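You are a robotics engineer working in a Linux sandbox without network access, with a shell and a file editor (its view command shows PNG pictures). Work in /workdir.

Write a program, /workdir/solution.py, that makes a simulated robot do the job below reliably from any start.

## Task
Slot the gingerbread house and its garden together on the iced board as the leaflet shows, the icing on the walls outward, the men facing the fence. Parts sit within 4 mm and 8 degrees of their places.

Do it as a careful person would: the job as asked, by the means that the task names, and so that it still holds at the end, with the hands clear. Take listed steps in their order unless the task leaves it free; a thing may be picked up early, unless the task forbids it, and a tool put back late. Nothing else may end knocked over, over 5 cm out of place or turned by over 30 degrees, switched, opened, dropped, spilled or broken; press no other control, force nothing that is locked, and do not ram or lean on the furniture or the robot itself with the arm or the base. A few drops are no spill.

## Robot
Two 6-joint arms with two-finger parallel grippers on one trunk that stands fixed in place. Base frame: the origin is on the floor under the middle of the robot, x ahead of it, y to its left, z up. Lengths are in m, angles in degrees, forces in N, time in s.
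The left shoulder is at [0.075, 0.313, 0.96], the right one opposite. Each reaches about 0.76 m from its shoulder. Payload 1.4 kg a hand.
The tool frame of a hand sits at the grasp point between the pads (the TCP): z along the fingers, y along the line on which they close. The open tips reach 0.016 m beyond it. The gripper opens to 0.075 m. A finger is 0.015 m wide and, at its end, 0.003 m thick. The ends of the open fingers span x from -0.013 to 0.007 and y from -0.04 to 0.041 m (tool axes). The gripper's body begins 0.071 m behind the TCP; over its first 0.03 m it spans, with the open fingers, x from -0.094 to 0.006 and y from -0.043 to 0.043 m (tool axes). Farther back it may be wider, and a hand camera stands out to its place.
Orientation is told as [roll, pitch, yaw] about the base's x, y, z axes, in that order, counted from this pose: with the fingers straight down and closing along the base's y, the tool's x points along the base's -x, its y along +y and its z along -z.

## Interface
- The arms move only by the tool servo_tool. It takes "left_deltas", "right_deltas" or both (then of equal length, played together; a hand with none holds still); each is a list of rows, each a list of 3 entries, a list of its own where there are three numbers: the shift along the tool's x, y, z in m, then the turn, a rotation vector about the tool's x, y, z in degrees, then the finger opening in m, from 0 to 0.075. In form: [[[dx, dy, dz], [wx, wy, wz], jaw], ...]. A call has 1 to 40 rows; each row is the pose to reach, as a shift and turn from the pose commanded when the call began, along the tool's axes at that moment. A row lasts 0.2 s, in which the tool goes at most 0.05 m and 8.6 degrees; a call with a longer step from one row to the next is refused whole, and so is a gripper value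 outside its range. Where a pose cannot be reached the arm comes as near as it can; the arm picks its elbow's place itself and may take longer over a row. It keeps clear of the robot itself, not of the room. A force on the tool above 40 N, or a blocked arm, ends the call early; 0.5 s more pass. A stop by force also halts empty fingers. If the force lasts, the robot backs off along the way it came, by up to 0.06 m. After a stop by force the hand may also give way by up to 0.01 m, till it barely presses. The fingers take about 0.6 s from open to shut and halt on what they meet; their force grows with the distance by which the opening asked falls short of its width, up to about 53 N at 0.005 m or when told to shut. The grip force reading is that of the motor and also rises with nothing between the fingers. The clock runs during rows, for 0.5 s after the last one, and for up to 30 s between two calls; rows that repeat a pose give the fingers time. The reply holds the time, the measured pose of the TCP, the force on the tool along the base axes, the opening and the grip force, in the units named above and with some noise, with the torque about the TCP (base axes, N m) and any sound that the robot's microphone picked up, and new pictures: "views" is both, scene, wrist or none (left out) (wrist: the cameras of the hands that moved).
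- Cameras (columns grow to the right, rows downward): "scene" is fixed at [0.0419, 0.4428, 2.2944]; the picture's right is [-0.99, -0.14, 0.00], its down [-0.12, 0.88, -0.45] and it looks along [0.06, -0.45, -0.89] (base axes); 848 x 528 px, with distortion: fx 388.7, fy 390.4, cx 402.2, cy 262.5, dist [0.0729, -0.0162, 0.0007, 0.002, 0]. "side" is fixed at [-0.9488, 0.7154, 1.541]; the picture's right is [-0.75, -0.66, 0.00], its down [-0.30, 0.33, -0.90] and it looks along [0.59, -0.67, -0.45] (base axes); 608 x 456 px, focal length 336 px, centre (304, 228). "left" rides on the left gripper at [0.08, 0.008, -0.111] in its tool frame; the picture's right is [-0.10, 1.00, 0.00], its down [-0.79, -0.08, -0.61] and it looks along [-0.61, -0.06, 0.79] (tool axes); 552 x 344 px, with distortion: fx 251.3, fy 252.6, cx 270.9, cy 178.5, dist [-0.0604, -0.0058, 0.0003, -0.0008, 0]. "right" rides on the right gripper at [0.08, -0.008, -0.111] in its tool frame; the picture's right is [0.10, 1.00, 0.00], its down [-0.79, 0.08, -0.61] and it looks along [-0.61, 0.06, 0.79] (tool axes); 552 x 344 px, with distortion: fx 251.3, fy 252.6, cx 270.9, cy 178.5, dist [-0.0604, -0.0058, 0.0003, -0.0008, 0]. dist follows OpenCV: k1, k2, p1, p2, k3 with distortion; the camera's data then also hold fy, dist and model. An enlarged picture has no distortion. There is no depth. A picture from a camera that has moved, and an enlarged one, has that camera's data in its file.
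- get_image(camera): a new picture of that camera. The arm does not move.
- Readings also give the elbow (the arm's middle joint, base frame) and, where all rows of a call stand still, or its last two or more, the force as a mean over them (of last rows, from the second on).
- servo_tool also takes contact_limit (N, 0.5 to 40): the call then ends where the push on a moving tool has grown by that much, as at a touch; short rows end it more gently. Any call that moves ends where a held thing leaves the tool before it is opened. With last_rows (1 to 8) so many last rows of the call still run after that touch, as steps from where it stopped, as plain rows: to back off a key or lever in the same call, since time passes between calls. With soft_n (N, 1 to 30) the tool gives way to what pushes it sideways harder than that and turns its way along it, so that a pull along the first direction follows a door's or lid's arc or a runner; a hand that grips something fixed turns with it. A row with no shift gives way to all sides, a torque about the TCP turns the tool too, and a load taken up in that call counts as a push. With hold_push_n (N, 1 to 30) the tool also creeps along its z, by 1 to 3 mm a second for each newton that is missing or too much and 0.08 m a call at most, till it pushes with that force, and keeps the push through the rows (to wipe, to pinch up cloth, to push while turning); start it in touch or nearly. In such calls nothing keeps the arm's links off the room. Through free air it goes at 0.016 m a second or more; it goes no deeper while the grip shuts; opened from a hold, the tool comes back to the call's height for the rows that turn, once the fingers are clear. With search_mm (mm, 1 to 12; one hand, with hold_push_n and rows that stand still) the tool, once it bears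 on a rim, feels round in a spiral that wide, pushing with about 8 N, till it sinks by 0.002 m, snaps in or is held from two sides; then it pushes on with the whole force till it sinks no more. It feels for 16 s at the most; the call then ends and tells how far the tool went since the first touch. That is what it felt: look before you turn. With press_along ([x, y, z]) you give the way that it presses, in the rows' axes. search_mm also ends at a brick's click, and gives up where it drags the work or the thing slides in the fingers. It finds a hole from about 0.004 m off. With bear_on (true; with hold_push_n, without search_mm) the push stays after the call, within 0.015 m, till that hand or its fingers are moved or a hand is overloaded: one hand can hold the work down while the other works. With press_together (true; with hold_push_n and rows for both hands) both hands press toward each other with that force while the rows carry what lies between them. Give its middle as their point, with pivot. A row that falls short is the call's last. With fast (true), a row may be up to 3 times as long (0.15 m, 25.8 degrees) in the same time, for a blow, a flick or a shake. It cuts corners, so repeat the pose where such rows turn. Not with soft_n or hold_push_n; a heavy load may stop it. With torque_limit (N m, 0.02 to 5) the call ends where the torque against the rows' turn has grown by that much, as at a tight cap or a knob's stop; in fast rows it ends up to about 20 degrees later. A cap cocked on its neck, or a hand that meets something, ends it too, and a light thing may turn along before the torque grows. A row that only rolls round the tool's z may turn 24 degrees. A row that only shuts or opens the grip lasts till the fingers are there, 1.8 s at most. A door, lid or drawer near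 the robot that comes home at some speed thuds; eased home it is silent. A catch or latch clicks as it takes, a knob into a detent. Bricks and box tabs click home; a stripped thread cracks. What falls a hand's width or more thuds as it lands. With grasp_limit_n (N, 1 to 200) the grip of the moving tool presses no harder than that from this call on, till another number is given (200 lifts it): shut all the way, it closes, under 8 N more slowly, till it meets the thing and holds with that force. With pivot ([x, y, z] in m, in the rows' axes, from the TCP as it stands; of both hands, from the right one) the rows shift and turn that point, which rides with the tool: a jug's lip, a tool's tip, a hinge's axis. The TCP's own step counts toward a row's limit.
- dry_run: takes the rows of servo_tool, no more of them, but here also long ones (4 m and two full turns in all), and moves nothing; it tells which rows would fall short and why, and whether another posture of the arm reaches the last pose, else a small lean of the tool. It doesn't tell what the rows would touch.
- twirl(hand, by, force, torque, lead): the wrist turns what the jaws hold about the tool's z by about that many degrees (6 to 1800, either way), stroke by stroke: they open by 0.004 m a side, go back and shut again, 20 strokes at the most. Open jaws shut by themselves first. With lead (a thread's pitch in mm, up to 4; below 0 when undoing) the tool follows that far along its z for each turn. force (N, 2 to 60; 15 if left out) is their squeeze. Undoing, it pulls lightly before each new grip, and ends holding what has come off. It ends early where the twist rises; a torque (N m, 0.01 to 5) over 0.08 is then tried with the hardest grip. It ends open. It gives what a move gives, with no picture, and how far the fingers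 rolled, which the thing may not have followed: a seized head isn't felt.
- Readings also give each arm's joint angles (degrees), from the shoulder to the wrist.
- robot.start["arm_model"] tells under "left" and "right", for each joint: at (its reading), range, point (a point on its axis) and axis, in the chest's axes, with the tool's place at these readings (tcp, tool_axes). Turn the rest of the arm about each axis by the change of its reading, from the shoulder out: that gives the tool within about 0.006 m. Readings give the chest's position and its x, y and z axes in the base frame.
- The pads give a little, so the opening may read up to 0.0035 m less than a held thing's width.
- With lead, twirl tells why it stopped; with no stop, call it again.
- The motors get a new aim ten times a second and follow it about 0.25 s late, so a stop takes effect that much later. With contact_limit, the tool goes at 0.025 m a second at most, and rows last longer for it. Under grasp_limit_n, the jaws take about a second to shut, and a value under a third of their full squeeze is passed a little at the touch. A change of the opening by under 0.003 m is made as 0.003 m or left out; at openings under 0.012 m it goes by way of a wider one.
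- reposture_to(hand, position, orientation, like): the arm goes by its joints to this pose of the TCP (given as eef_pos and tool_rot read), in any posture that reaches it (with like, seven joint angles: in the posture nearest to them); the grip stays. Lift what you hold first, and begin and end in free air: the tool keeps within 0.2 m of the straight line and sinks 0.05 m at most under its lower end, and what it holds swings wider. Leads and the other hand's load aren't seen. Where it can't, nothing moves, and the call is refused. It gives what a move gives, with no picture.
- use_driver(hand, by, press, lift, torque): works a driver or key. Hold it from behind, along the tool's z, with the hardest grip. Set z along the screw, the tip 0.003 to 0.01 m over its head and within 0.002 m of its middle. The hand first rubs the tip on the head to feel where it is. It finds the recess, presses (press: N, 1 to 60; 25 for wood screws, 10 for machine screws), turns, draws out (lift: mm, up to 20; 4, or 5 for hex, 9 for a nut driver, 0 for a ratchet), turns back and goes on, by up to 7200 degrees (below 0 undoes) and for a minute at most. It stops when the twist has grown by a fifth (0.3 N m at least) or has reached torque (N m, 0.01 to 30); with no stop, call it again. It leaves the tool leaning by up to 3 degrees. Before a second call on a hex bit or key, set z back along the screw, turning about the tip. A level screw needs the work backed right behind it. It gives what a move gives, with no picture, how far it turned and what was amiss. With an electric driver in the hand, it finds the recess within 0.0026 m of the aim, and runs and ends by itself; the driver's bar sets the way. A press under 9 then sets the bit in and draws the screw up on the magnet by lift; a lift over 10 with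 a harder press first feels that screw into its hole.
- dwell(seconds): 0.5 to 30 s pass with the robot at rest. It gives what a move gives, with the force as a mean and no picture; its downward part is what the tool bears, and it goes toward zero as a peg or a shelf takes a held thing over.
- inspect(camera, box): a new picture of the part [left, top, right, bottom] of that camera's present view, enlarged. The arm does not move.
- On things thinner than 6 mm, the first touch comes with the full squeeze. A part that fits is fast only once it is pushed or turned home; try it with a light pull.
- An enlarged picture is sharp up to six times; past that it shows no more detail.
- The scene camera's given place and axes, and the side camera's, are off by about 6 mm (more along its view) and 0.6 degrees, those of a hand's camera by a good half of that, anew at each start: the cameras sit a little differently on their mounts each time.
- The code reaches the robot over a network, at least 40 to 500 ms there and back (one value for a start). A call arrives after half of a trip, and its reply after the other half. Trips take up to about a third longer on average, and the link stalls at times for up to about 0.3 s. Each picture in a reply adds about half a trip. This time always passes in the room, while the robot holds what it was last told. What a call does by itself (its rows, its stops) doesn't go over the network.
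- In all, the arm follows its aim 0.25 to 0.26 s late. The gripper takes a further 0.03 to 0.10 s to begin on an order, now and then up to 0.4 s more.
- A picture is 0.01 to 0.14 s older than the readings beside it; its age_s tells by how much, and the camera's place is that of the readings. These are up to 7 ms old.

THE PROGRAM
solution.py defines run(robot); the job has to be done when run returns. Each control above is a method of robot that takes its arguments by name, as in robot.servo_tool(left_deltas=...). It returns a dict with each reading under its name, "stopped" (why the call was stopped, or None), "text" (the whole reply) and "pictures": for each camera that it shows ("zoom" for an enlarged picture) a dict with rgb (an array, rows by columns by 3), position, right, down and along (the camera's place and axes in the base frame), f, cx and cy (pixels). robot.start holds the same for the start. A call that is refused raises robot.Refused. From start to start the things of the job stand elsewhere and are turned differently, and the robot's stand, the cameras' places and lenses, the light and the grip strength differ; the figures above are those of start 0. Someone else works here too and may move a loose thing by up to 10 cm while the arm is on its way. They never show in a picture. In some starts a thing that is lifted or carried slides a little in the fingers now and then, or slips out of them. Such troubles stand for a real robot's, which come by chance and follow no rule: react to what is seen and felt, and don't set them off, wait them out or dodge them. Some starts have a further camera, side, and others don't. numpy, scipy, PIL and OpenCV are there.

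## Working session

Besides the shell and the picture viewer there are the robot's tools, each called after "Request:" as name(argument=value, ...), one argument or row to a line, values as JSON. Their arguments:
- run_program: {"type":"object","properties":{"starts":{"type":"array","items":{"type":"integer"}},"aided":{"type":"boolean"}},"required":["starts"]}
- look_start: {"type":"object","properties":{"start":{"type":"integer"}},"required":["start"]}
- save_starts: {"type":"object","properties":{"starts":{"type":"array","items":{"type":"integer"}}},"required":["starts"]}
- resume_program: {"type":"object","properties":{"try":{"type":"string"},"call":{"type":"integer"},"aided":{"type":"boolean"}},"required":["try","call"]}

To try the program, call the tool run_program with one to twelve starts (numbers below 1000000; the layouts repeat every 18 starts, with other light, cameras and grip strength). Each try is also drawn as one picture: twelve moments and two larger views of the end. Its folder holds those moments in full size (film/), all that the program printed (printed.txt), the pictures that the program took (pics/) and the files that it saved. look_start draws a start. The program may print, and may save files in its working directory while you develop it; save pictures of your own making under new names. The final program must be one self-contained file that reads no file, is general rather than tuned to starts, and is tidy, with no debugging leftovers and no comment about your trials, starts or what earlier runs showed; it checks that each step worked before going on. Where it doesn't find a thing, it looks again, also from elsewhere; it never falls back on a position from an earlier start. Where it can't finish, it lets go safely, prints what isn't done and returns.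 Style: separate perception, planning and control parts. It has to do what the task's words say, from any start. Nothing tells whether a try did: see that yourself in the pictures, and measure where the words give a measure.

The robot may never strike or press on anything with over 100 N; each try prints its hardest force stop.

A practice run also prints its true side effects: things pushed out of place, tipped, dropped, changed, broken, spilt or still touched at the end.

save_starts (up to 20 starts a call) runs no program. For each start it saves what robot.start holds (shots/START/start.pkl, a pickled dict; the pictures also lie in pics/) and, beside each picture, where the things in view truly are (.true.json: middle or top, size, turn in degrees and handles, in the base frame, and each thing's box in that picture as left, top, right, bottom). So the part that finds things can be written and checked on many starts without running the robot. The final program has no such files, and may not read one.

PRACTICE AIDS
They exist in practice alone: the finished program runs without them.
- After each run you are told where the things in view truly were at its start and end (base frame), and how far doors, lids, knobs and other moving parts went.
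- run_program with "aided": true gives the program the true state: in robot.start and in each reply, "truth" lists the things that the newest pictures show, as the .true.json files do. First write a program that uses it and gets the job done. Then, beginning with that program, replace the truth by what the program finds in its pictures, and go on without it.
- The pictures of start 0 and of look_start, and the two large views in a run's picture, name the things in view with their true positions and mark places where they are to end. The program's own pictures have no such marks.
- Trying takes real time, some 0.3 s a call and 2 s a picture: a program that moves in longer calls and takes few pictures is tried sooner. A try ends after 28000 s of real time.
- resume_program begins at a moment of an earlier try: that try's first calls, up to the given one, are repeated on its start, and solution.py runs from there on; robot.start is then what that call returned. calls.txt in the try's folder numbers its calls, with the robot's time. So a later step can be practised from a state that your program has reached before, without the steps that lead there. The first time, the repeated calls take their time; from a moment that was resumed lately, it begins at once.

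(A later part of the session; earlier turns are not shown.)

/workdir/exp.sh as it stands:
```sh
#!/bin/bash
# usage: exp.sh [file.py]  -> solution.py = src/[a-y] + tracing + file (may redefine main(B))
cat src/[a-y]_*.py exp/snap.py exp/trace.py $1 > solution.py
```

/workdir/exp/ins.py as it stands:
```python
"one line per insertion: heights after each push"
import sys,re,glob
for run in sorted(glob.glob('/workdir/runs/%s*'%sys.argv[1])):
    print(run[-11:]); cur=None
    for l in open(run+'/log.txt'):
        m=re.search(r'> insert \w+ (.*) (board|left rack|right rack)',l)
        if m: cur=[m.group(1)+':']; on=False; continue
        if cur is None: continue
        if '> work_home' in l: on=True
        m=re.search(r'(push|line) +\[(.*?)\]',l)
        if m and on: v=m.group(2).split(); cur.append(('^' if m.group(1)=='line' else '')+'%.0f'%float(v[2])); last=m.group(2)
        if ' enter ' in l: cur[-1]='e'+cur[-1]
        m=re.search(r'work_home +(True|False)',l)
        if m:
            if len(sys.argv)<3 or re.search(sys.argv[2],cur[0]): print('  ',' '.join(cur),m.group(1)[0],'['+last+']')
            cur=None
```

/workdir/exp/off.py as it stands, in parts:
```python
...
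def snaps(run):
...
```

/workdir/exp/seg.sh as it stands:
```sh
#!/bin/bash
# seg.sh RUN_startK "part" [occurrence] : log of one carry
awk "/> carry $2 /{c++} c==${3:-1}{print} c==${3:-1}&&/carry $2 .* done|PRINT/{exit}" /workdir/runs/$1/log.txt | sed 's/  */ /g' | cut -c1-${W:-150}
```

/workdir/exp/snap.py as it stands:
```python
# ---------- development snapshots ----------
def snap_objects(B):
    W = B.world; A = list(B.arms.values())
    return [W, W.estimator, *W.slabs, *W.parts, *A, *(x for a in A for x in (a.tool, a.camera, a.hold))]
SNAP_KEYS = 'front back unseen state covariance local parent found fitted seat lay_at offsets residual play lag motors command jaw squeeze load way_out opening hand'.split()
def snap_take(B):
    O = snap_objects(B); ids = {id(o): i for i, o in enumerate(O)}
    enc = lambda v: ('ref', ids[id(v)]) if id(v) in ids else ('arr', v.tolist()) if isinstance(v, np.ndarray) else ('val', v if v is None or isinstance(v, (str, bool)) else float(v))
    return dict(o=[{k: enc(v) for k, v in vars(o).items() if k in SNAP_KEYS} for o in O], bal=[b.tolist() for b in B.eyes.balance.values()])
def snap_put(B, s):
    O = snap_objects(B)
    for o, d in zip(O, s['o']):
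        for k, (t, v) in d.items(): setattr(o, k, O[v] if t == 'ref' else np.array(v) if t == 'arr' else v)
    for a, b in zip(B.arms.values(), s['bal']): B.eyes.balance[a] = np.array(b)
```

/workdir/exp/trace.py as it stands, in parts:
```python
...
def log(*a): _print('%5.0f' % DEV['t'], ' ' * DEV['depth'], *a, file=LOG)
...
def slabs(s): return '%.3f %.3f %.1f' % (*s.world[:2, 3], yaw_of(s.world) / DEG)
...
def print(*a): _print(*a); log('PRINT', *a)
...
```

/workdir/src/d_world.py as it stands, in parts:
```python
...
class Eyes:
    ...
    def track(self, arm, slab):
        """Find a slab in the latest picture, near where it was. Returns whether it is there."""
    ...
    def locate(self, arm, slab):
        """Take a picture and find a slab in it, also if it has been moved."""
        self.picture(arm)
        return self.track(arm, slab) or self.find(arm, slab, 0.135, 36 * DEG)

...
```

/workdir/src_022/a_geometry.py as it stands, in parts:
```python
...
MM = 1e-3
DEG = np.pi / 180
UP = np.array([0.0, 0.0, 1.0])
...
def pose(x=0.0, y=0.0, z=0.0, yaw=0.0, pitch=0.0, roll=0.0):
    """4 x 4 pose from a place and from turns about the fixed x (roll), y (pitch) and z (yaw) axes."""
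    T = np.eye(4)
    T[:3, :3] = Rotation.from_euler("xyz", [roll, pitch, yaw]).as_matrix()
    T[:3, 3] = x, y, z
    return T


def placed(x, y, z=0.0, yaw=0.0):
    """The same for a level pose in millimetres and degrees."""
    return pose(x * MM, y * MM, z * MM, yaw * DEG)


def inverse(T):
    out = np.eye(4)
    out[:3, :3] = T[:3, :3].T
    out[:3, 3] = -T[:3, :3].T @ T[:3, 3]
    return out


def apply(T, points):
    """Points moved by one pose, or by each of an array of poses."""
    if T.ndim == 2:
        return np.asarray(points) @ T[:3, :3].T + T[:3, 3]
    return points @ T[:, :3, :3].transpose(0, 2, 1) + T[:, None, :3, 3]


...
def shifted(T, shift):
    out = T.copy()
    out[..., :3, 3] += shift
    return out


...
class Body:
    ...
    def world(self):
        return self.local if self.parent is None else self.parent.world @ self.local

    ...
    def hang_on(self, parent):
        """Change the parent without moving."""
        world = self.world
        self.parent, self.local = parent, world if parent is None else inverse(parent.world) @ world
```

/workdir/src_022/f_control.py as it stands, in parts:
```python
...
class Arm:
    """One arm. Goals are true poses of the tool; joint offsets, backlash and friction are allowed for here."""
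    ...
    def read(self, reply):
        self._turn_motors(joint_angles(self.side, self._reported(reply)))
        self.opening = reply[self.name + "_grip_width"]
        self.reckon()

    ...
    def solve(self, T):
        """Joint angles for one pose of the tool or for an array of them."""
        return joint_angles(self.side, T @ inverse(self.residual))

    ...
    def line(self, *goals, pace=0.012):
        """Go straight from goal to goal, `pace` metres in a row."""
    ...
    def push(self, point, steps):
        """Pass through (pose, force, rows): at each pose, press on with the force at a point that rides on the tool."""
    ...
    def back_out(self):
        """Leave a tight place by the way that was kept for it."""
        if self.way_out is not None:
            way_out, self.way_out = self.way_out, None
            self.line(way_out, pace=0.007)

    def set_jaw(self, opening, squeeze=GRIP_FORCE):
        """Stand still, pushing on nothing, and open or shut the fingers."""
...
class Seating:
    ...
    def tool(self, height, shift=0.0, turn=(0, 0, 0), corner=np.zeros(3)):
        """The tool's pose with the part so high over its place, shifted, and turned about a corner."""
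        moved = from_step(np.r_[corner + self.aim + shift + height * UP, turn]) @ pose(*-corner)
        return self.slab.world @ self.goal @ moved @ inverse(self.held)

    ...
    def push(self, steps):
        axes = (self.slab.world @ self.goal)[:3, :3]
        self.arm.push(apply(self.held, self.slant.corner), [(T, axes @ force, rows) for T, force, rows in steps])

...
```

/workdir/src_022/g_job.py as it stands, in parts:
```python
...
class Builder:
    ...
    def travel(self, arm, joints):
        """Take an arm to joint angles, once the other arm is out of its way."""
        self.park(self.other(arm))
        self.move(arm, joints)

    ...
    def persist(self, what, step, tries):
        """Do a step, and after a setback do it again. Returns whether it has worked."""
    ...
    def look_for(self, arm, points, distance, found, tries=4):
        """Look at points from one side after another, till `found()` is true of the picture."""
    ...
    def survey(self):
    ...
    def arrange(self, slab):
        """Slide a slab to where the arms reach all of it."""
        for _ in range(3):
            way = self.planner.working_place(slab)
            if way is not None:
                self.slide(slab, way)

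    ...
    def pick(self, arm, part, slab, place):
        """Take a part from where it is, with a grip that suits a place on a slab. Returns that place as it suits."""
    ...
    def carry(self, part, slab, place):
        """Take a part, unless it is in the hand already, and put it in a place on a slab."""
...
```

View /workdir/v/a.png

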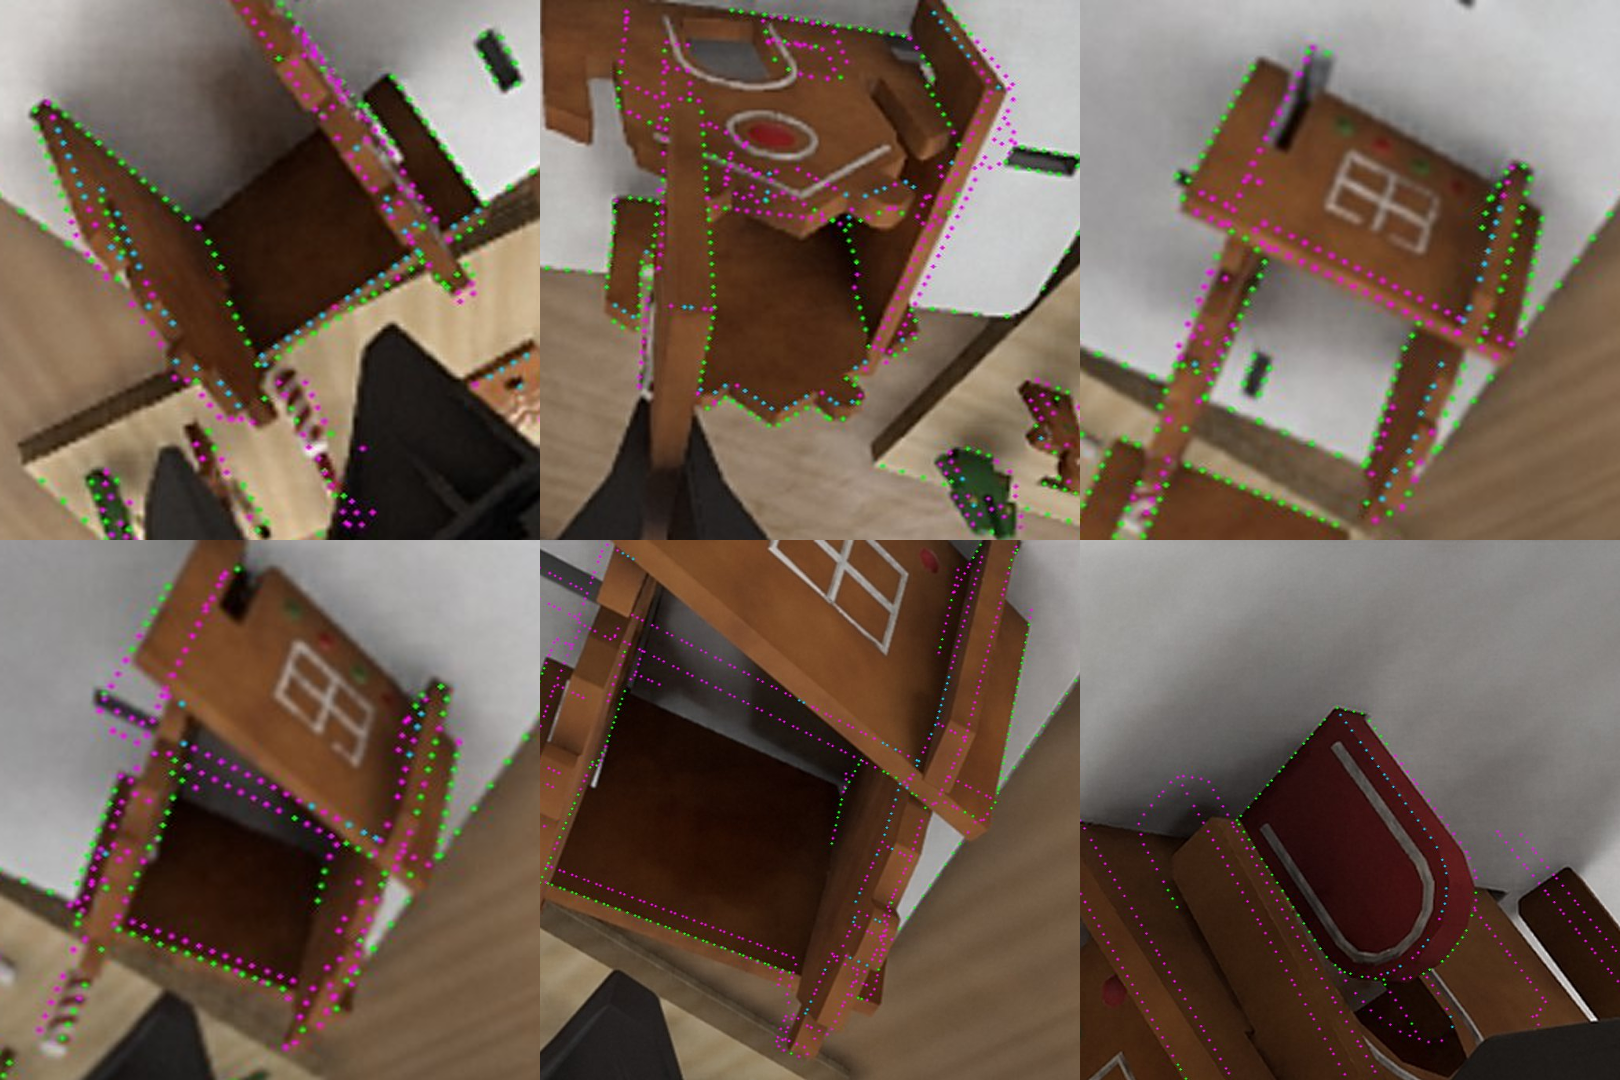

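```bash
cd /workdir
cat > exp/e5.py <<'E'
def pivot_test(B, part, depths, half, x):
    W = B.world; arm = B.arms[part.hand]; board = W.board
    place = placed(x, -52, 0.5)
    goal = B.pick(arm, part, board, place)
    grip = inverse(arm.hold.local @ part.local); z0 = grip[2, 3] / MM
    def T(z, h, tilt): return board.world @ goal @ placed(0, 0, z + h) @ pose(pitch=tilt * DEG) @ placed(0, 0, -z0) @ grip
    B.travel(arm, arm.solve(T(z0, 30, 0))); B.eyes.locate(arm, board)
    height = lambda z: (inverse(board.world) @ arm.tool.world)[2, 3] / MM - z
    last = z0
    for z, squeeze in depths:
        arm.line(T(last, 3, 0), pace=.005); arm.push(np.zeros(3), [(T(last, -1.5, 0), -1.0 * UP, 3)])
        flat = height(last)
        arm.set_jaw(0.0105); arm.line(T(z, 0, 0), pace=.005); arm.set_jaw(0, squeeze); last = z
        flat = height(z); tilt = np.degrees(np.arcsin(7 / half))
        arm.line(T(z, 10, 0), pace=.005); arm.line(T(z, 11, tilt), pace=.005)
        corner = apply(inverse(T(z, 0, 0)) @ board.world @ goal, np.array([half * MM, 0, 0]))
        hs = []; h = 7 + flat - z * (1 - np.cos(tilt * DEG))
        for F in (0.01, 0.7, 1.5, 2.5, 4, 6, 9):
            arm.push(corner, [(T(z, h - 1, tilt), -F * UP, 3)]); h = height(z); hs.append('%.1f' % (h - flat))
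            if h - flat < 1: break
        print(part.name, 'z', z, 'F', squeeze, 'w %.1f' % (arm.opening / MM), 'force %.0f' % DEV['reply'][arm.name + '_grasp_force'], 'h:', *hs)
        arm.line(T(z, 12, tilt), pace=.005); arm.line(T(z, 12, 0), pace=.005)
        arm.push(np.zeros(3), [(T(z, -2, 0), -2.0 * UP, 4)])
    arm.line(T(last, 60, 0))
    drop = W.racks[part.hand].world @ placed(arm.side * (100 - 60 * DEV.setdefault('k' + part.hand, 0)), -190, 40) @ placed(0, 0, last - z0) @ grip
    DEV['k' + part.hand] += 1
    B.travel(arm, arm.solve(shifted(drop, UP * 0.04))); arm.set_jaw(0.04); part.hang_on(None); part.found = False; arm.load = None
def main(B):
    W = B.world; B.survey(); P = W.parts
    for slab in W.slabs[::-1]: B.persist(slab.name, lambda: B.arrange(slab), 3)
    first = abs(W.racks['left'].lay_at[0, 3] - 0.464) < 0.025
    if first:
        B.persist('g', lambda: pivot_test(B, P[0], [(113, 25), (100, 25), (85, 25), (70, 25), (113, 15), (113, 36), (85, 36), (113, 60), (85, 60)], 55, 20), 1)
    else:
        B.persist('w', lambda: pivot_test(B, P[3], [(66, 25), (55, 25), (40, 25), (28, 25), (66, 60), (40, 60)], 52, 40), 1)
        B.persist('f', lambda: pivot_test(B, P[12], [(35, 25), (27, 25), (35, 60), (27, 60)], 37, 20), 1)
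    for arm in B.arms.values():
        rack = W.racks[arm.name]; n = []
        B.look_for(arm, apply(rack.world, rack.shape.sparse), 0.34, lambda: B.eyes.track(arm, rack) and False, 2)
E
./exp.sh exp/e5.py
```

```text
(no output)
```

Request:
run_program(
  starts=[14,1],
)

```text
start 14: the program ran to its end; ended at 351 s after 229 calls; force stops 0; side effects: house front broken; picture: runs/023_start14/film.png
truly, at the start (base frame, m): iced cake board middle [0.376, -0.021, 0.752], turned -82.0 degrees; door gable middle [0.464, 0.325, 0.807], turned -90.0 degrees; window gable middle [0.464, -0.365, 0.807], turned -90.0 degrees; gingerbread wall middle [0.404, 0.325, 0.781], turned -90.0 degrees; gingerbread wall middle [0.404, -0.365, 0.781], turned -90.0 degrees; gingerbread door middle [0.349, 0.255, 0.774], turned -90.0 degrees; short tree biscuit middle [0.464, 0.21, 0.779], turned -90.0 degrees; tall tree biscuit middle [0.464, -0.25, 0.788], turned -90.0 degrees; gingerbread man middle [0.404, 0.21, 0.784], turned -90.0 degrees; gingerbread man middle [0.404, -0.25, 0.784], turned -90.0 degrees; gingerbread fence middle [0.349, 0.34, 0.768], turned -90.0 degrees; gingerbread fence middle [0.349, -0.38, 0.768], turned -90.0 degrees; short peppermint stick middle [0.349, 0.19, 0.775], turned -90.0 degrees; short peppermint stick middle [0.349, -0.23, 0.775], turned -90.0 degrees; gingerbread roof middle [0.274, 0.325, 0.769], turned -90.0 degrees; gingerbread roof middle [0.245, -0.411, 0.769], turned 136.0 degrees
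truly, at the end (base frame, m): iced cake board middle [0.347, -0.023, 0.752], turned -76.0 degrees; door gable middle [0.271, 0.144, 0.818], turned -91.0 degrees; window gable middle [0.464, -0.365, 0.807], turned -90.0 degrees; gingerbread wall middle [0.404, 0.325, 0.781], turned -90.0 degrees; gingerbread wall middle [0.404, -0.365, 0.781], turned -90.0 degrees; gingerbread door middle [0.349, 0.255, 0.774], turned -90.0 degrees; short tree biscuit middle [0.464, 0.21, 0.779], turned -90.0 degrees; tall tree biscuit middle [0.464, -0.25, 0.788], turned -90.0 degrees; gingerbread man middle [0.404, 0.21, 0.784], turned -90.0 degrees; gingerbread man middle [0.404, -0.25, 0.784], turned -90.0 degrees; gingerbread fence middle [0.349, 0.34, 0.768], turned -90.0 degrees; gingerbread fence middle [0.349, -0.38, 0.768], turned -90.0 degrees; short peppermint stick middle [0.349, 0.19, 0.775], turned -90.0 degrees; short peppermint stick middle [0.349, -0.23, 0.775], turned -90.0 degrees; gingerbread roof middle [0.274, 0.325, 0.769], turned -90.0 degrees; gingerbread roof middle [0.245, -0.411, 0.769], turned 136.0 degrees
door gable z 113 F 25 w 4.2 force 25 h: 4.9 3.7 3.4 3.2 1.6 -1.7
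door gable z 100 F 25 w 3.9 force 28 h: 5.5 4.3 4.0 3.6 0.8
door gable z 85 F 25 w 3.7 force 26 h: 4.7 4.2 4.1 3.8 3.4 1.4 -3.2
door gable z 70 F 25 w 3.7 force 25 h: 5.0 4.4 4.1 4.0 3.6 1.6 -2.8
door gable z 113 F 15 w 3.7 force 15 h: 5.9 5.4 4.3 3.4 0.2
door gable z 113 F 36 w 3.6 force 35 h: 6.1 5.2 4.8 4.5 4.2 3.7 -0.1
door gable z 85 F 36 w 3.5 force 35 h: 7.5 6.6 6.0 4.5 3.9 2.8 -3.3
door gable z 113 F 60 w 2.7 force 54 h: 7.4 6.9 6.1 5.6 5.6 3.7 2.2
door gable z 85 F 60 w 2.9 force 54 h: 8.5 8.9 7.9 7.7 6.0 5.2 -0.9
t 350 calls 219 real 554 cpu 23 fitted: 0000000000000000

start 1: the program ran to its end; ended at 497 s after 293 calls; force stops 0; side effects: none; picture: runs/023_start1/film.png
truly, at the start (base frame, m): iced cake board middle [0.384, -0.027, 0.752], turned -88.0 degrees; door gable middle [0.514, 0.325, 0.807], turned -90.0 degrees; window gable middle [0.512, -0.389, 0.807], turned -89.0 degrees; gingerbread wall middle [0.454, 0.325, 0.781], turned -90.0 degrees; gingerbread wall middle [0.452, -0.389, 0.781], turned -89.0 degrees; gingerbread door middle [0.399, 0.255, 0.774], turned -90.0 degrees; short tree biscuit middle [0.514, 0.21, 0.779], turned -90.0 degrees; tall tree biscuit middle [0.511, -0.274, 0.788], turned -89.0 degrees; gingerbread man middle [0.454, 0.21, 0.784], turned -90.0 degrees; gingerbread man middle [0.451, -0.274, 0.784], turned -89.0 degrees; gingerbread fence middle [0.399, 0.34, 0.768], turned -90.0 degrees; gingerbread fence middle [0.398, -0.405, 0.768], turned -89.0 degrees; short peppermint stick middle [0.399, 0.19, 0.775], turned -90.0 degrees; short peppermint stick middle [0.396, -0.255, 0.775], turned -89.0 degrees; gingerbread roof middle [0.324, 0.325, 0.769], turned -90.0 degrees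; gingerbread roof middle [0.323, -0.391, 0.769], turned -89.0 degrees
truly, at the end (base frame, m): iced cake board middle [0.348, -0.043, 0.752], turned -71.0 degrees; door gable middle [0.514, 0.325, 0.807], turned -90.0 degrees; window gable middle [0.513, -0.389, 0.807], turned -89.0 degrees; gingerbread wall middle [0.454, 0.325, 0.781], turned -90.0 degrees; gingerbread wall middle [0.318, -0.342, 0.819], turned -83.0 degrees; gingerbread door middle [0.399, 0.255, 0.774], turned -90.0 degrees; short tree biscuit middle [0.514, 0.21, 0.779], turned -90.0 degrees; tall tree biscuit middle [0.511, -0.274, 0.788], turned -89.0 degrees; gingerbread man middle [0.454, 0.21, 0.784], turned -90.0 degrees; gingerbread man middle [0.451, -0.274, 0.784], turned -89.0 degrees; gingerbread fence middle [0.301, 0.22, 0.759], turned -99.0 degrees; gingerbread fence middle [0.398, -0.405, 0.768], turned -89.0 degrees; short peppermint stick middle [0.399, 0.19, 0.775], turned -90.0 degrees; short peppermint stick middle [0.396, -0.255, 0.775], turned -89.0 degrees; gingerbread roof middle [0.324, 0.325, 0.769], turned -90.0 degrees; gingerbread roof middle [0.323, -0.394, 0.769], turned -89.0 degrees
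right wall z 66 F 25 w 5.6 force 22 h: 6.2 5.7 5.0 4.6 3.4 0.2
right wall z 55 F 25 w 4.8 force 24 h: 6.7 6.4 5.7 5.1 4.1 0.6
right wall z 40 F 25 w 4.8 force 24 h: 6.7 6.1 5.5 5.1 3.7 0.0
right wall z 28 F 25 w 4.8 force 25 h: 6.8 6.7 6.0 5.3 3.6 -1.0
right wall z 66 F 60 w 3.3 force 58 h: 6.3 5.7 5.1 4.9 4.6 4.4 4.1
right wall z 40 F 60 w 3.3 force 58 h: 7.1 6.2 5.7 5.4 5.2 4.9 4.5
left fence z 35 F 25 w 4.8 force 24 h: 7.0 6.1 5.3 5.0 4.3 4.0 -0.9
left fence z 27 F 25 w 4.4 force 25 h: 7.9 7.7 6.3 4.4 0.5
left fence z 35 F 60 w 3.3 force 58 h: 8.7 8.8 7.2 6.6 6.0 5.8 5.0
left fence z 27 F 60 w 3.0 force 58 h: 8.2 9.0 8.0 6.8 6.3 6.1 5.5
t 496 calls 273 real 741 cpu 26 fitted: 0000000000000000
```

```bash
cd /workdir && grep -E "set_jaw" runs/023_start14/log.txt | head -12 | tr -s ' ' | tr '\n' ';'; echo
cat > exp/e6.py <<'E'
class Done(Exception): pass
def crush_test(B, part):
    arm = B.arms[part.hand]; _p = Arm.pinch; out = []
    def pinch(self, width, squeeze=0):
        wide = self.jaw
        for F in (9, 14, 18, 22, 26, 31, 38, 46, 70):
            self.set_jaw(0, F); f = DEV['reply'][self.name + '_grasp_force']; w = self.opening; self.set_jaw(wide)
            if F > 9: self.set_jaw(0, 9); w9 = self.opening; self.set_jaw(wide)
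            else: w9 = first = w
            out.append('%.0f:%.1f' % (f, w9 / MM)); log('CRUSH', F, f, w, w9)
            if first - w9 > 0.0012: break
        raise Done()
    Arm.pinch = pinch
    try: B.pick(arm, part, B.world.racks[part.hand], part.home)
    except Done: print(part.name, *out)
    except Setback as e: print(part.name, e)
    Arm.pinch = _p; arm.back_out()
def main(B):
    W = B.world; P = W.parts; P[7].lies = False; B.survey()
    for k in (0, 11, 5): crush_test(B, P[k])
E
./exp.sh exp/e6.py
```

```text
 53 set_jaw 64.0 ; 63 set_jaw 67.4 ; 82 set_jaw 5.0 ; 94 set_jaw 10.0 ; 98 set_jaw 4.2 ; 119 set_jaw 10.1 ; 124 set_jaw 3.7 ; 142 set_jaw 10.7 ; 147 set_jaw 3.6 ; 170 set_jaw 10.7 ; 174 set_jaw 3.7 ; 197 set_jaw 10.7 ;
```

Request:
run_program(
  starts=[14,32,1,20,22,28],
)

```text
start 14: the program ran to its end; ended at 233 s after 159 calls; force stops 0; side effects: house roof l broken; picture: runs/024_start14/film.png
truly, at the start (base frame, m): iced cake board middle [0.376, -0.021, 0.752], turned -82.0 degrees; door gable middle [0.464, 0.325, 0.807], turned -90.0 degrees; window gable middle [0.464, -0.365, 0.807], turned -90.0 degrees; gingerbread wall middle [0.404, 0.325, 0.781], turned -90.0 degrees; gingerbread wall middle [0.404, -0.365, 0.781], turned -90.0 degrees; gingerbread door middle [0.349, 0.255, 0.774], turned -90.0 degrees; short tree biscuit middle [0.464, 0.21, 0.779], turned -90.0 degrees; tall tree biscuit middle [0.464, -0.25, 0.788], turned -90.0 degrees; gingerbread man middle [0.404, 0.21, 0.784], turned -90.0 degrees; gingerbread man middle [0.404, -0.25, 0.784], turned -90.0 degrees; gingerbread fence middle [0.349, 0.34, 0.768], turned -90.0 degrees; gingerbread fence middle [0.349, -0.38, 0.768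], turned -90.0 degrees; short peppermint stick middle [0.349, 0.19, 0.775], turned -90.0 degrees; short peppermint stick middle [0.349, -0.23, 0.775], turned -90.0 degrees; gingerbread roof middle [0.274, 0.325, 0.769], turned -90.0 degrees; gingerbread roof middle [0.245, -0.411, 0.769], turned 136.0 degrees
truly, at the end (base frame, m): iced cake board middle [0.376, -0.021, 0.752], turned -82.0 degrees; door gable middle [0.444, 0.325, 0.804], turned -90.0 degrees; window gable middle [0.464, -0.365, 0.807], turned -90.0 degrees; gingerbread wall middle [0.404, 0.325, 0.781], turned -90.0 degrees; gingerbread wall middle [0.404, -0.365, 0.781], turned -90.0 degrees; gingerbread door middle [0.349, 0.255, 0.774], turned -90.0 degrees; short tree biscuit middle [0.464, 0.21, 0.779], turned -90.0 degrees; tall tree biscuit middle [0.464, -0.25, 0.788], turned -90.0 degrees; gingerbread man middle [0.404, 0.21, 0.784], turned -90.0 degrees; gingerbread man middle [0.405, -0.25, 0.784], turned -90.0 degrees; gingerbread fence middle [0.349, 0.34, 0.768], turned -90.0 degrees; gingerbread fence middle [0.349, -0.38, 0.768], turned -90.0 degrees; short peppermint stick middle [0.349, 0.19, 0.775], turned -90.0 degrees; short peppermint stick middle [0.349, -0.23, 0.775], turned -90.0 degrees; gingerbread roof middle [0.276, 0.325, 0.769], turned -90.0 degrees; gingerbread roof middle [0.245, -0.411, 0.769], turned 136.0 degrees
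door gable 11:5.6 16:5.5 18:5.5 22:4.7 27:4.1
right man 11:5.8 14:5.3 14:4.6 22:4.1
left roof 10:19.6 11:19.5 16:19.2 18:18.4 22:16.7
t 233 calls 153 real 319 cpu 19 fitted: 0000000000000000

start 32: the program ran to its end; ended at 210 s after 147 calls; force stops 0; side effects: house roof l broken; picture: runs/024_start32/film.png
truly, at the start (base frame, m): iced cake board middle [0.376, -0.021, 0.752], turned -82.0 degrees; door gable middle [0.464, 0.325, 0.807], turned -90.0 degrees; window gable middle [0.464, -0.365, 0.807], turned -90.0 degrees; gingerbread wall middle [0.404, 0.325, 0.781], turned -90.0 degrees; gingerbread wall middle [0.404, -0.365, 0.781], turned -90.0 degrees; gingerbread door middle [0.349, 0.255, 0.774], turned -90.0 degrees; short tree biscuit middle [0.464, 0.21, 0.779], turned -90.0 degrees; tall tree biscuit middle [0.464, -0.25, 0.788], turned -90.0 degrees; gingerbread man middle [0.404, 0.21, 0.784], turned -90.0 degrees; gingerbread man middle [0.404, -0.25, 0.784], turned -90.0 degrees; gingerbread fence middle [0.349, 0.34, 0.768], turned -90.0 degrees; gingerbread fence middle [0.349, -0.38, 0.768], turned -90.0 degrees; short peppermint stick middle [0.349, 0.19, 0.775], turned -90.0 degrees; short peppermint stick middle [0.349, -0.23, 0.775], turned -90.0 degrees; gingerbread roof middle [0.274, 0.325, 0.769], turned -90.0 degrees; gingerbread roof middle [0.245, -0.411, 0.769], turned 136.0 degrees
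truly, at the end (base frame, m): iced cake board middle [0.376, -0.021, 0.752], turned -82.0 degrees; door gable middle [0.446, 0.325, 0.805], turned -90.0 degrees; window gable middle [0.464, -0.365, 0.807], turned -90.0 degrees; gingerbread wall middle [0.404, 0.325, 0.781], turned -90.0 degrees; gingerbread wall middle [0.404, -0.365, 0.781], turned -90.0 degrees; gingerbread door middle [0.349, 0.255, 0.774], turned -90.0 degrees; short tree biscuit middle [0.464, 0.21, 0.779], turned -90.0 degrees; tall tree biscuit middle [0.464, -0.25, 0.788], turned -90.0 degrees; gingerbread man middle [0.404, 0.21, 0.784], turned -90.0 degrees; gingerbread man middle [0.406, -0.25, 0.784], turned -90.0 degrees; gingerbread fence middle [0.349, 0.34, 0.768], turned -90.0 degrees; gingerbread fence middle [0.349, -0.38, 0.768], turned -90.0 degrees; short peppermint stick middle [0.349, 0.19, 0.775], turned -90.0 degrees; short peppermint stick middle [0.349, -0.23, 0.775], turned -90.0 degrees; gingerbread roof middle [0.274, 0.325, 0.769], turned -88.0 degrees; gingerbread roof middle [0.245, -0.411, 0.769], turned 136.0 degrees
door gable 12:5.7 16:5.7 16:4.9 22:4.4
right man 10:5.5 17:4.7 18:4.7 22:4.2
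left roof 12:19.5 13:19.5 16:19.5 20:18.7 22:17.7
t 210 calls 141 real 293 cpu 19 fitted: 0000000000000000

start 1: the program ran to its end; ended at 375 s after 237 calls; force stops 1, the hardest at 40 N; side effects: house man b is still touched; picture: runs/024_start1/film.png
truly, at the start (base frame, m): iced cake board middle [0.384, -0.027, 0.752], turned -88.0 degrees; door gable middle [0.514, 0.325, 0.807], turned -90.0 degrees; window gable middle [0.512, -0.389, 0.807], turned -89.0 degrees; gingerbread wall middle [0.454, 0.325, 0.781], turned -90.0 degrees; gingerbread wall middle [0.452, -0.389, 0.781], turned -89.0 degrees; gingerbread door middle [0.399, 0.255, 0.774], turned -90.0 degrees; short tree biscuit middle [0.514, 0.21, 0.779], turned -90.0 degrees; tall tree biscuit middle [0.511, -0.274, 0.788], turned -89.0 degrees; gingerbread man middle [0.454, 0.21, 0.784], turned -90.0 degrees; gingerbread man middle [0.451, -0.274, 0.784], turned -89.0 degrees; gingerbread fence middle [0.399, 0.34, 0.768], turned -90.0 degrees; gingerbread fence middle [0.398, -0.405, 0.768], turned -89.0 degrees; short peppermint stick middle [0.399, 0.19, 0.775], turned -90.0 degrees; short peppermint stick middle [0.396, -0.255, 0.775], turned -89.0 degrees; gingerbread roof middle [0.324, 0.325, 0.769], turned -90.0 degrees; gingerbread roof middle [0.323, -0.391, 0.769], turned -89.0 degrees
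truly, at the end (base frame, m): iced cake board middle [0.384, -0.027, 0.752], turned -88.0 degrees; door gable middle [0.497, 0.324, 0.805], turned -90.0 degrees; window gable middle [0.513, -0.389, 0.807], turned -89.0 degrees; gingerbread wall middle [0.454, 0.325, 0.781], turned -90.0 degrees; gingerbread wall middle [0.453, -0.389, 0.781], turned -89.0 degrees; gingerbread door middle [0.399, 0.255, 0.774], turned -90.0 degrees; short tree biscuit middle [0.514, 0.21, 0.779], turned -90.0 degrees; tall tree biscuit middle [0.511, -0.274, 0.788], turned -89.0 degrees; gingerbread man middle [0.454, 0.21, 0.784], turned -90.0 degrees; gingerbread man middle [0.314, -0.411, 0.928], turned 3.0 degrees; gingerbread fence middle [0.399, 0.34, 0.768], turned -90.0 degrees; gingerbread fence middle [0.398, -0.405, 0.768], turned -89.0 degrees; short peppermint stick middle [0.399, 0.19, 0.775], turned -90.0 degrees; short peppermint stick middle [0.396, -0.255, 0.775], turned -89.0 degrees; gingerbread roof middle [0.323, 0.325, 0.769], turned -91.0 degrees; gingerbread roof middle [0.323, -0.391, 0.769], turned -89.0 degrees
door gable 14:6.3 12:5.6 17:5.6 23:5.2 25:5.2 30:5.2 36:5.2 58:4.4
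right man the right arm stopped (stopped in row 1 (right hand): the force on the tool passed its limit at 40 N (the readings are from after the stop); the commanded pose is now the measured one)
left roof 7:20.0 13:19.6 14:19.6 17:19.6 22:19.2 28:18.5
t 374 calls 230 real 658 cpu 25 fitted: 0000000000000000

start 20: the program ran to its end; ended at 318 s after 220 calls; force stops 0; side effects: house roof l broken; picture: runs/024_start20/film.png
truly, at the start (base frame, m): iced cake board middle [0.404, 0.038, 0.752], turned -85.0 degrees; door gable middle [0.464, 0.375, 0.807], turned -90.0 degrees; window gable middle [0.444, -0.312, 0.807], turned -80.0 degrees; gingerbread wall middle [0.404, 0.375, 0.781], turned -90.0 degrees; gingerbread wall middle [0.385, -0.323, 0.781], turned -80.0 degrees; gingerbread door middle [0.349, 0.305, 0.774], turned -90.0 degrees; short tree biscuit middle [0.464, 0.26, 0.779], turned -90.0 degrees; tall tree biscuit middle [0.424, -0.199, 0.788], turned -80.0 degrees; gingerbread man middle [0.404, 0.26, 0.784], turned -90.0 degrees; gingerbread man middle [0.365, -0.209, 0.784], turned -80.0 degrees; gingerbread fence middle [0.349, 0.39, 0.768], turned -90.0 degrees; gingerbread fence middle [0.333, -0.347, 0.768], turned -80.0 degrees; short peppermint stick middle [0.349, 0.24, 0.775], turned -90.0 degrees; short peppermint stick middle [0.307, -0.199, 0.775], turned -80.0 degrees; gingerbread roof middle [0.268, 0.428, 0.769], turned 101.0 degrees; gingerbread roof middle [0.222, -0.345, 0.769], turned 11.0 degrees
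truly, at the end (base frame, m): iced cake board middle [0.404, 0.038, 0.752], turned -85.0 degrees; door gable middle [0.465, 0.375, 0.807], turned -90.0 degrees; window gable middle [0.444, -0.312, 0.807], turned -80.0 degrees; gingerbread wall middle [0.404, 0.375, 0.781], turned -90.0 degrees; gingerbread wall middle [0.385, -0.323, 0.781], turned -80.0 degrees; gingerbread door middle [0.349, 0.305, 0.774], turned -90.0 degrees; short tree biscuit middle [0.464, 0.26, 0.779], turned -90.0 degrees; tall tree biscuit middle [0.424, -0.199, 0.788], turned -80.0 degrees; gingerbread man middle [0.404, 0.26, 0.784], turned -90.0 degrees; gingerbread man middle [0.366, -0.21, 0.784], turned -81.0 degrees; gingerbread fence middle [0.349, 0.39, 0.768], turned -90.0 degrees; gingerbread fence middle [0.333, -0.347, 0.768], turned -80.0 degrees; short peppermint stick middle [0.349, 0.24, 0.775], turned -90.0 degrees; short peppermint stick middle [0.307, -0.199, 0.775], turned -80.0 degrees; gingerbread roof middle [0.266, 0.428, 0.769], turned 101.0 degrees; gingerbread roof middle [0.222, -0.345, 0.769], turned 11.0 degrees
door gable 12:6.0 12:5.8 14:5.6 19:5.6 24:5.1 30:4.4
right man 13:6.1 11:6.1 17:5.4 24:5.4 25:5.4 30:5.4 38:5.4 56:4.4
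left roof 11:19.6 14:19.6 16:19.6 17:19.6 22:18.7 27:17.7
t 318 calls 214 real 464 cpu 20 fitted: 0000000000000000

start 22: the program ran to its end; ended at 261 s after 158 calls; force stops 0; side effects: none; picture: runs/024_start22/film.png
truly, at the start (base frame, m): iced cake board middle [0.428, 0.06, 0.752], turned 180.0 degrees; door gable middle [0.514, 0.375, 0.807], turned -90.0 degrees; window gable middle [0.474, -0.327, 0.807], turned -92.0 degrees; gingerbread wall middle [0.454, 0.375, 0.781], turned -90.0 degrees; gingerbread wall middle [0.414, -0.324, 0.781], turned -92.0 degrees; gingerbread door middle [0.399, 0.305, 0.774], turned -90.0 degrees; short tree biscuit middle [0.514, 0.26, 0.779], turned -90.0 degrees; tall tree biscuit middle [0.479, -0.212, 0.788], turned -92.0 degrees; gingerbread man middle [0.454, 0.26, 0.784], turned -90.0 degrees; gingerbread man middle [0.42, -0.209, 0.784], turned -92.0 degrees; gingerbread fence middle [0.399, 0.39, 0.768], turned -90.0 degrees; gingerbread fence middle [0.359, -0.337, 0.768], turned -92.0 degrees; short peppermint stick middle [0.399, 0.24, 0.775], turned -90.0 degrees; short peppermint stick middle [0.365, -0.187, 0.775], turned -92.0 degrees; gingerbread roof middle [0.315, 0.446, 0.769], turned 33.0 degrees; gingerbread roof middle [0.27, -0.34, 0.769], turned 34.0 degrees
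truly, at the end (base frame, m): iced cake board middle [0.428, 0.06, 0.752], turned 180.0 degrees; door gable middle [0.534, 0.375, 0.804], turned -90.0 degrees; window gable middle [0.474, -0.327, 0.807], turned -92.0 degrees; gingerbread wall middle [0.454, 0.375, 0.781], turned -90.0 degrees; gingerbread wall middle [0.414, -0.324, 0.781], turned -92.0 degrees; gingerbread door middle [0.399, 0.305, 0.774], turned -90.0 degrees; short tree biscuit middle [0.514, 0.26, 0.779], turned -90.0 degrees; tall tree biscuit middle [0.479, -0.212, 0.788], turned -92.0 degrees; gingerbread man middle [0.454, 0.26, 0.784], turned -90.0 degrees; gingerbread man middle [0.43, -0.21, 0.782], turned -92.0 degrees; gingerbread fence middle [0.399, 0.39, 0.768], turned -90.0 degrees; gingerbread fence middle [0.359, -0.337, 0.768], turned -92.0 degrees; short peppermint stick middle [0.399, 0.24, 0.775], turned -90.0 degrees; short peppermint stick middle [0.365, -0.187, 0.775], turned -92.0 degrees; gingerbread roof middle [0.315, 0.446, 0.769], turned 35.0 degrees; gingerbread roof middle [0.27, -0.34, 0.769], turned 34.0 degrees
door gable 12:5.6 13:5.6 19:5.6 21:5.6 24:4.0
right man 12:5.6 13:5.0 17:4.3
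left roof 6:20.1 12:19.5 15:19.5 17:19.5 23:20.1 27:18.6
t 261 calls 152 real 348 cpu 19 fitted: 0000000000000000

start 28: the program ran to its end; ended at 244 s after 130 calls; force stops 0; side effects: house roof l broken; picture: runs/024_start28/film.png
truly, at the start (base frame, m): iced cake board middle [0.332, 0.061, 0.752], turned 180.0 degrees; door gable middle [0.464, 0.375, 0.807], turned -90.0 degrees; window gable middle [0.467, -0.3, 0.807], turned -87.0 degrees; gingerbread wall middle [0.404, 0.375, 0.781], turned -90.0 degrees; gingerbread wall middle [0.407, -0.303, 0.781], turned -87.0 degrees; gingerbread door middle [0.349, 0.305, 0.774], turned -90.0 degrees; short tree biscuit middle [0.464, 0.26, 0.779], turned -90.0 degrees; tall tree biscuit middle [0.461, -0.185, 0.788], turned -87.0 degrees; gingerbread man middle [0.404, 0.26, 0.784], turned -90.0 degrees; gingerbread man middle [0.401, -0.188, 0.784], turned -87.0 degrees; gingerbread fence middle [0.349, 0.39, 0.768], turned -90.0 degrees; gingerbread fence middle [0.353, -0.321, 0.768], turned -87.0 degrees; short peppermint stick middle [0.349, 0.24, 0.775], turned -90.0 degrees; short peppermint stick middle [0.345, -0.171, 0.775], turned -87.0 degrees; gingerbread roof middle [0.274, 0.375, 0.769], turned -90.0 degrees; gingerbread roof middle [0.225, -0.294, 0.769], turned 88.0 degrees
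truly, at the end (base frame, m): iced cake board middle [0.332, 0.061, 0.752], turned 180.0 degrees; door gable middle [0.465, 0.375, 0.807], turned -90.0 degrees; window gable middle [0.467, -0.3, 0.807], turned -87.0 degrees; gingerbread wall middle [0.404, 0.375, 0.781], turned -90.0 degrees; gingerbread wall middle [0.407, -0.303, 0.781], turned -87.0 degrees; gingerbread door middle [0.349, 0.305, 0.774], turned -90.0 degrees; short tree biscuit middle [0.464, 0.26, 0.779], turned -90.0 degrees; tall tree biscuit middle [0.461, -0.185, 0.788], turned -87.0 degrees; gingerbread man middle [0.404, 0.26, 0.784], turned -90.0 degrees; gingerbread man middle [0.403, -0.188, 0.784], turned -87.0 degrees; gingerbread fence middle [0.349, 0.39, 0.768], turned -90.0 degrees; gingerbread fence middle [0.353, -0.321, 0.768], turned -87.0 degrees; short peppermint stick middle [0.349, 0.24, 0.775], turned -90.0 degrees; short peppermint stick middle [0.345, -0.171, 0.775], turned -87.0 degrees; gingerbread roof middle [0.276, 0.374, 0.769], turned -88.0 degrees; gingerbread roof middle [0.225, -0.294, 0.769], turned 88.0 degrees
door gable 12:5.3 15:4.0
right man 10:5.6 16:5.0 16:4.0
left roof 12:19.5 12:19.5 17:19.5 20:19.5 23:18.6 28:17.4
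t 244 calls 124 real 305 cpu 19 fitted: 0000000000000000
```

```bash
cd /workdir
python - <<'E'
exec(open('/workdir/exp/off.py').read())
for r in ('022_start3','022_start12'):
    last=None; out=[]
    for sn in snaps('runs/'+r):
        o=sn['s']['o']
        for k in (21,22):
            a=o[k]
            if a['load'][0]=='ref':
                key=a['load'][1]
                if key!=last: out.append('| %d:'%(key-5))
                w='%.1f'%(a['opening'][1]*1e3)
                if key!=last or not out[-1].endswith(w): out.append(w)
                last=key
    print(r,*out)
E
grep -E "CRUSH" runs/024_start22/log.txt | awk '{printf "%s %s %.1f %.1f; ", $3,$4,$5*1000,$6*1000}'; echo; grep -m3 -A12 "grasp_limit" runs/024_start22/calls.txt | head -5 | cut -c1-200
```

```text
022_start3 | 7: 11.0 | 0: 5.5 | 1: 5.8 | 2: 5.5 | 3: 5.0 | 4: 5.3 | 5: 19.7 | 6: 19.7 | 7: 10.8 | 8: 6.0 | 9: 5.8 | 10: 5.5 | 11: 5.8 | 12: 6.0 | 13: 5.3
022_start12 | 0: 4.9 | 1: 4.9 | 2: 4.9 | 3: 4.6 | 4: 4.9 | 5: 19.4 | 6: 19.4 | 7: 11.0 | 8: 4.9 | 9: 5.3 | 10: 4.9 | 11: 5.3 | 12: 4.9 | 13: 5.3
9 11.9 5.6 5.6; 14 12.6 5.6 5.6; 18 18.9 5.3 5.6; 22 20.6 5.3 5.6; 26 23.9 4.3 4.0; 9 11.6 5.6 5.6; 14 12.6 5.6 5.0; 18 17.0 4.3 4.3; 9 5.7 20.1 20.1; 14 12.4 19.5 19.5; 18 14.9 19.5 19.5; 22 17.3 19.5 19.5; 26 22.7 19.2 20.1; 31 26.9 18.3 18.6; 
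```

```bash
cd /workdir && cat > exp/e6.py <<'E'
class Done(Exception): pass
def crush_test(B, part, forces):
    arm = B.arms[part.hand]; _p = Arm.pinch; out = []
    def pinch(self, width, squeeze=0):
        wide = width + 0.009; self.set_jaw(wide)
        for F in forces:
            t = DEV['t']; self.set_jaw(0, 7); w7 = self.opening; f7 = DEV['reply'][self.name + '_grasp_force']; t = DEV['t'] - t
            self.set_jaw(0, F); f = DEV['reply'][self.name + '_grasp_force']; w = self.opening; self.set_jaw(wide)
            out.append('(%.1f) %.0f:%.1f' % (w7 / MM, f, w / MM)); log('CRUSH', F, f7, w7, f, w, t)
        raise Done()
    Arm.pinch = pinch
    try: B.pick(arm, part, B.world.racks[part.hand], part.home)
    except Done: print(part.name, *out)
    except Setback as e: print(part.name, e)
    Arm.pinch = _p; arm.back_out()
def main(B):
    W = B.world; P = W.parts; P[7].lies = False; B.survey()
    crush_test(B, P[0], (7, 7, 12, 12, 15, 15, 18, 18, 21, 25, 30, 40, 7))
    crush_test(B, P[11], (7, 10, 12, 14, 16, 18, 20, 23, 26, 30, 7))
    crush_test(B, P[5], (7, 10, 12, 14, 16, 18, 20, 7))
E
./exp.sh exp/e6.py
```

```text
(no output)
```

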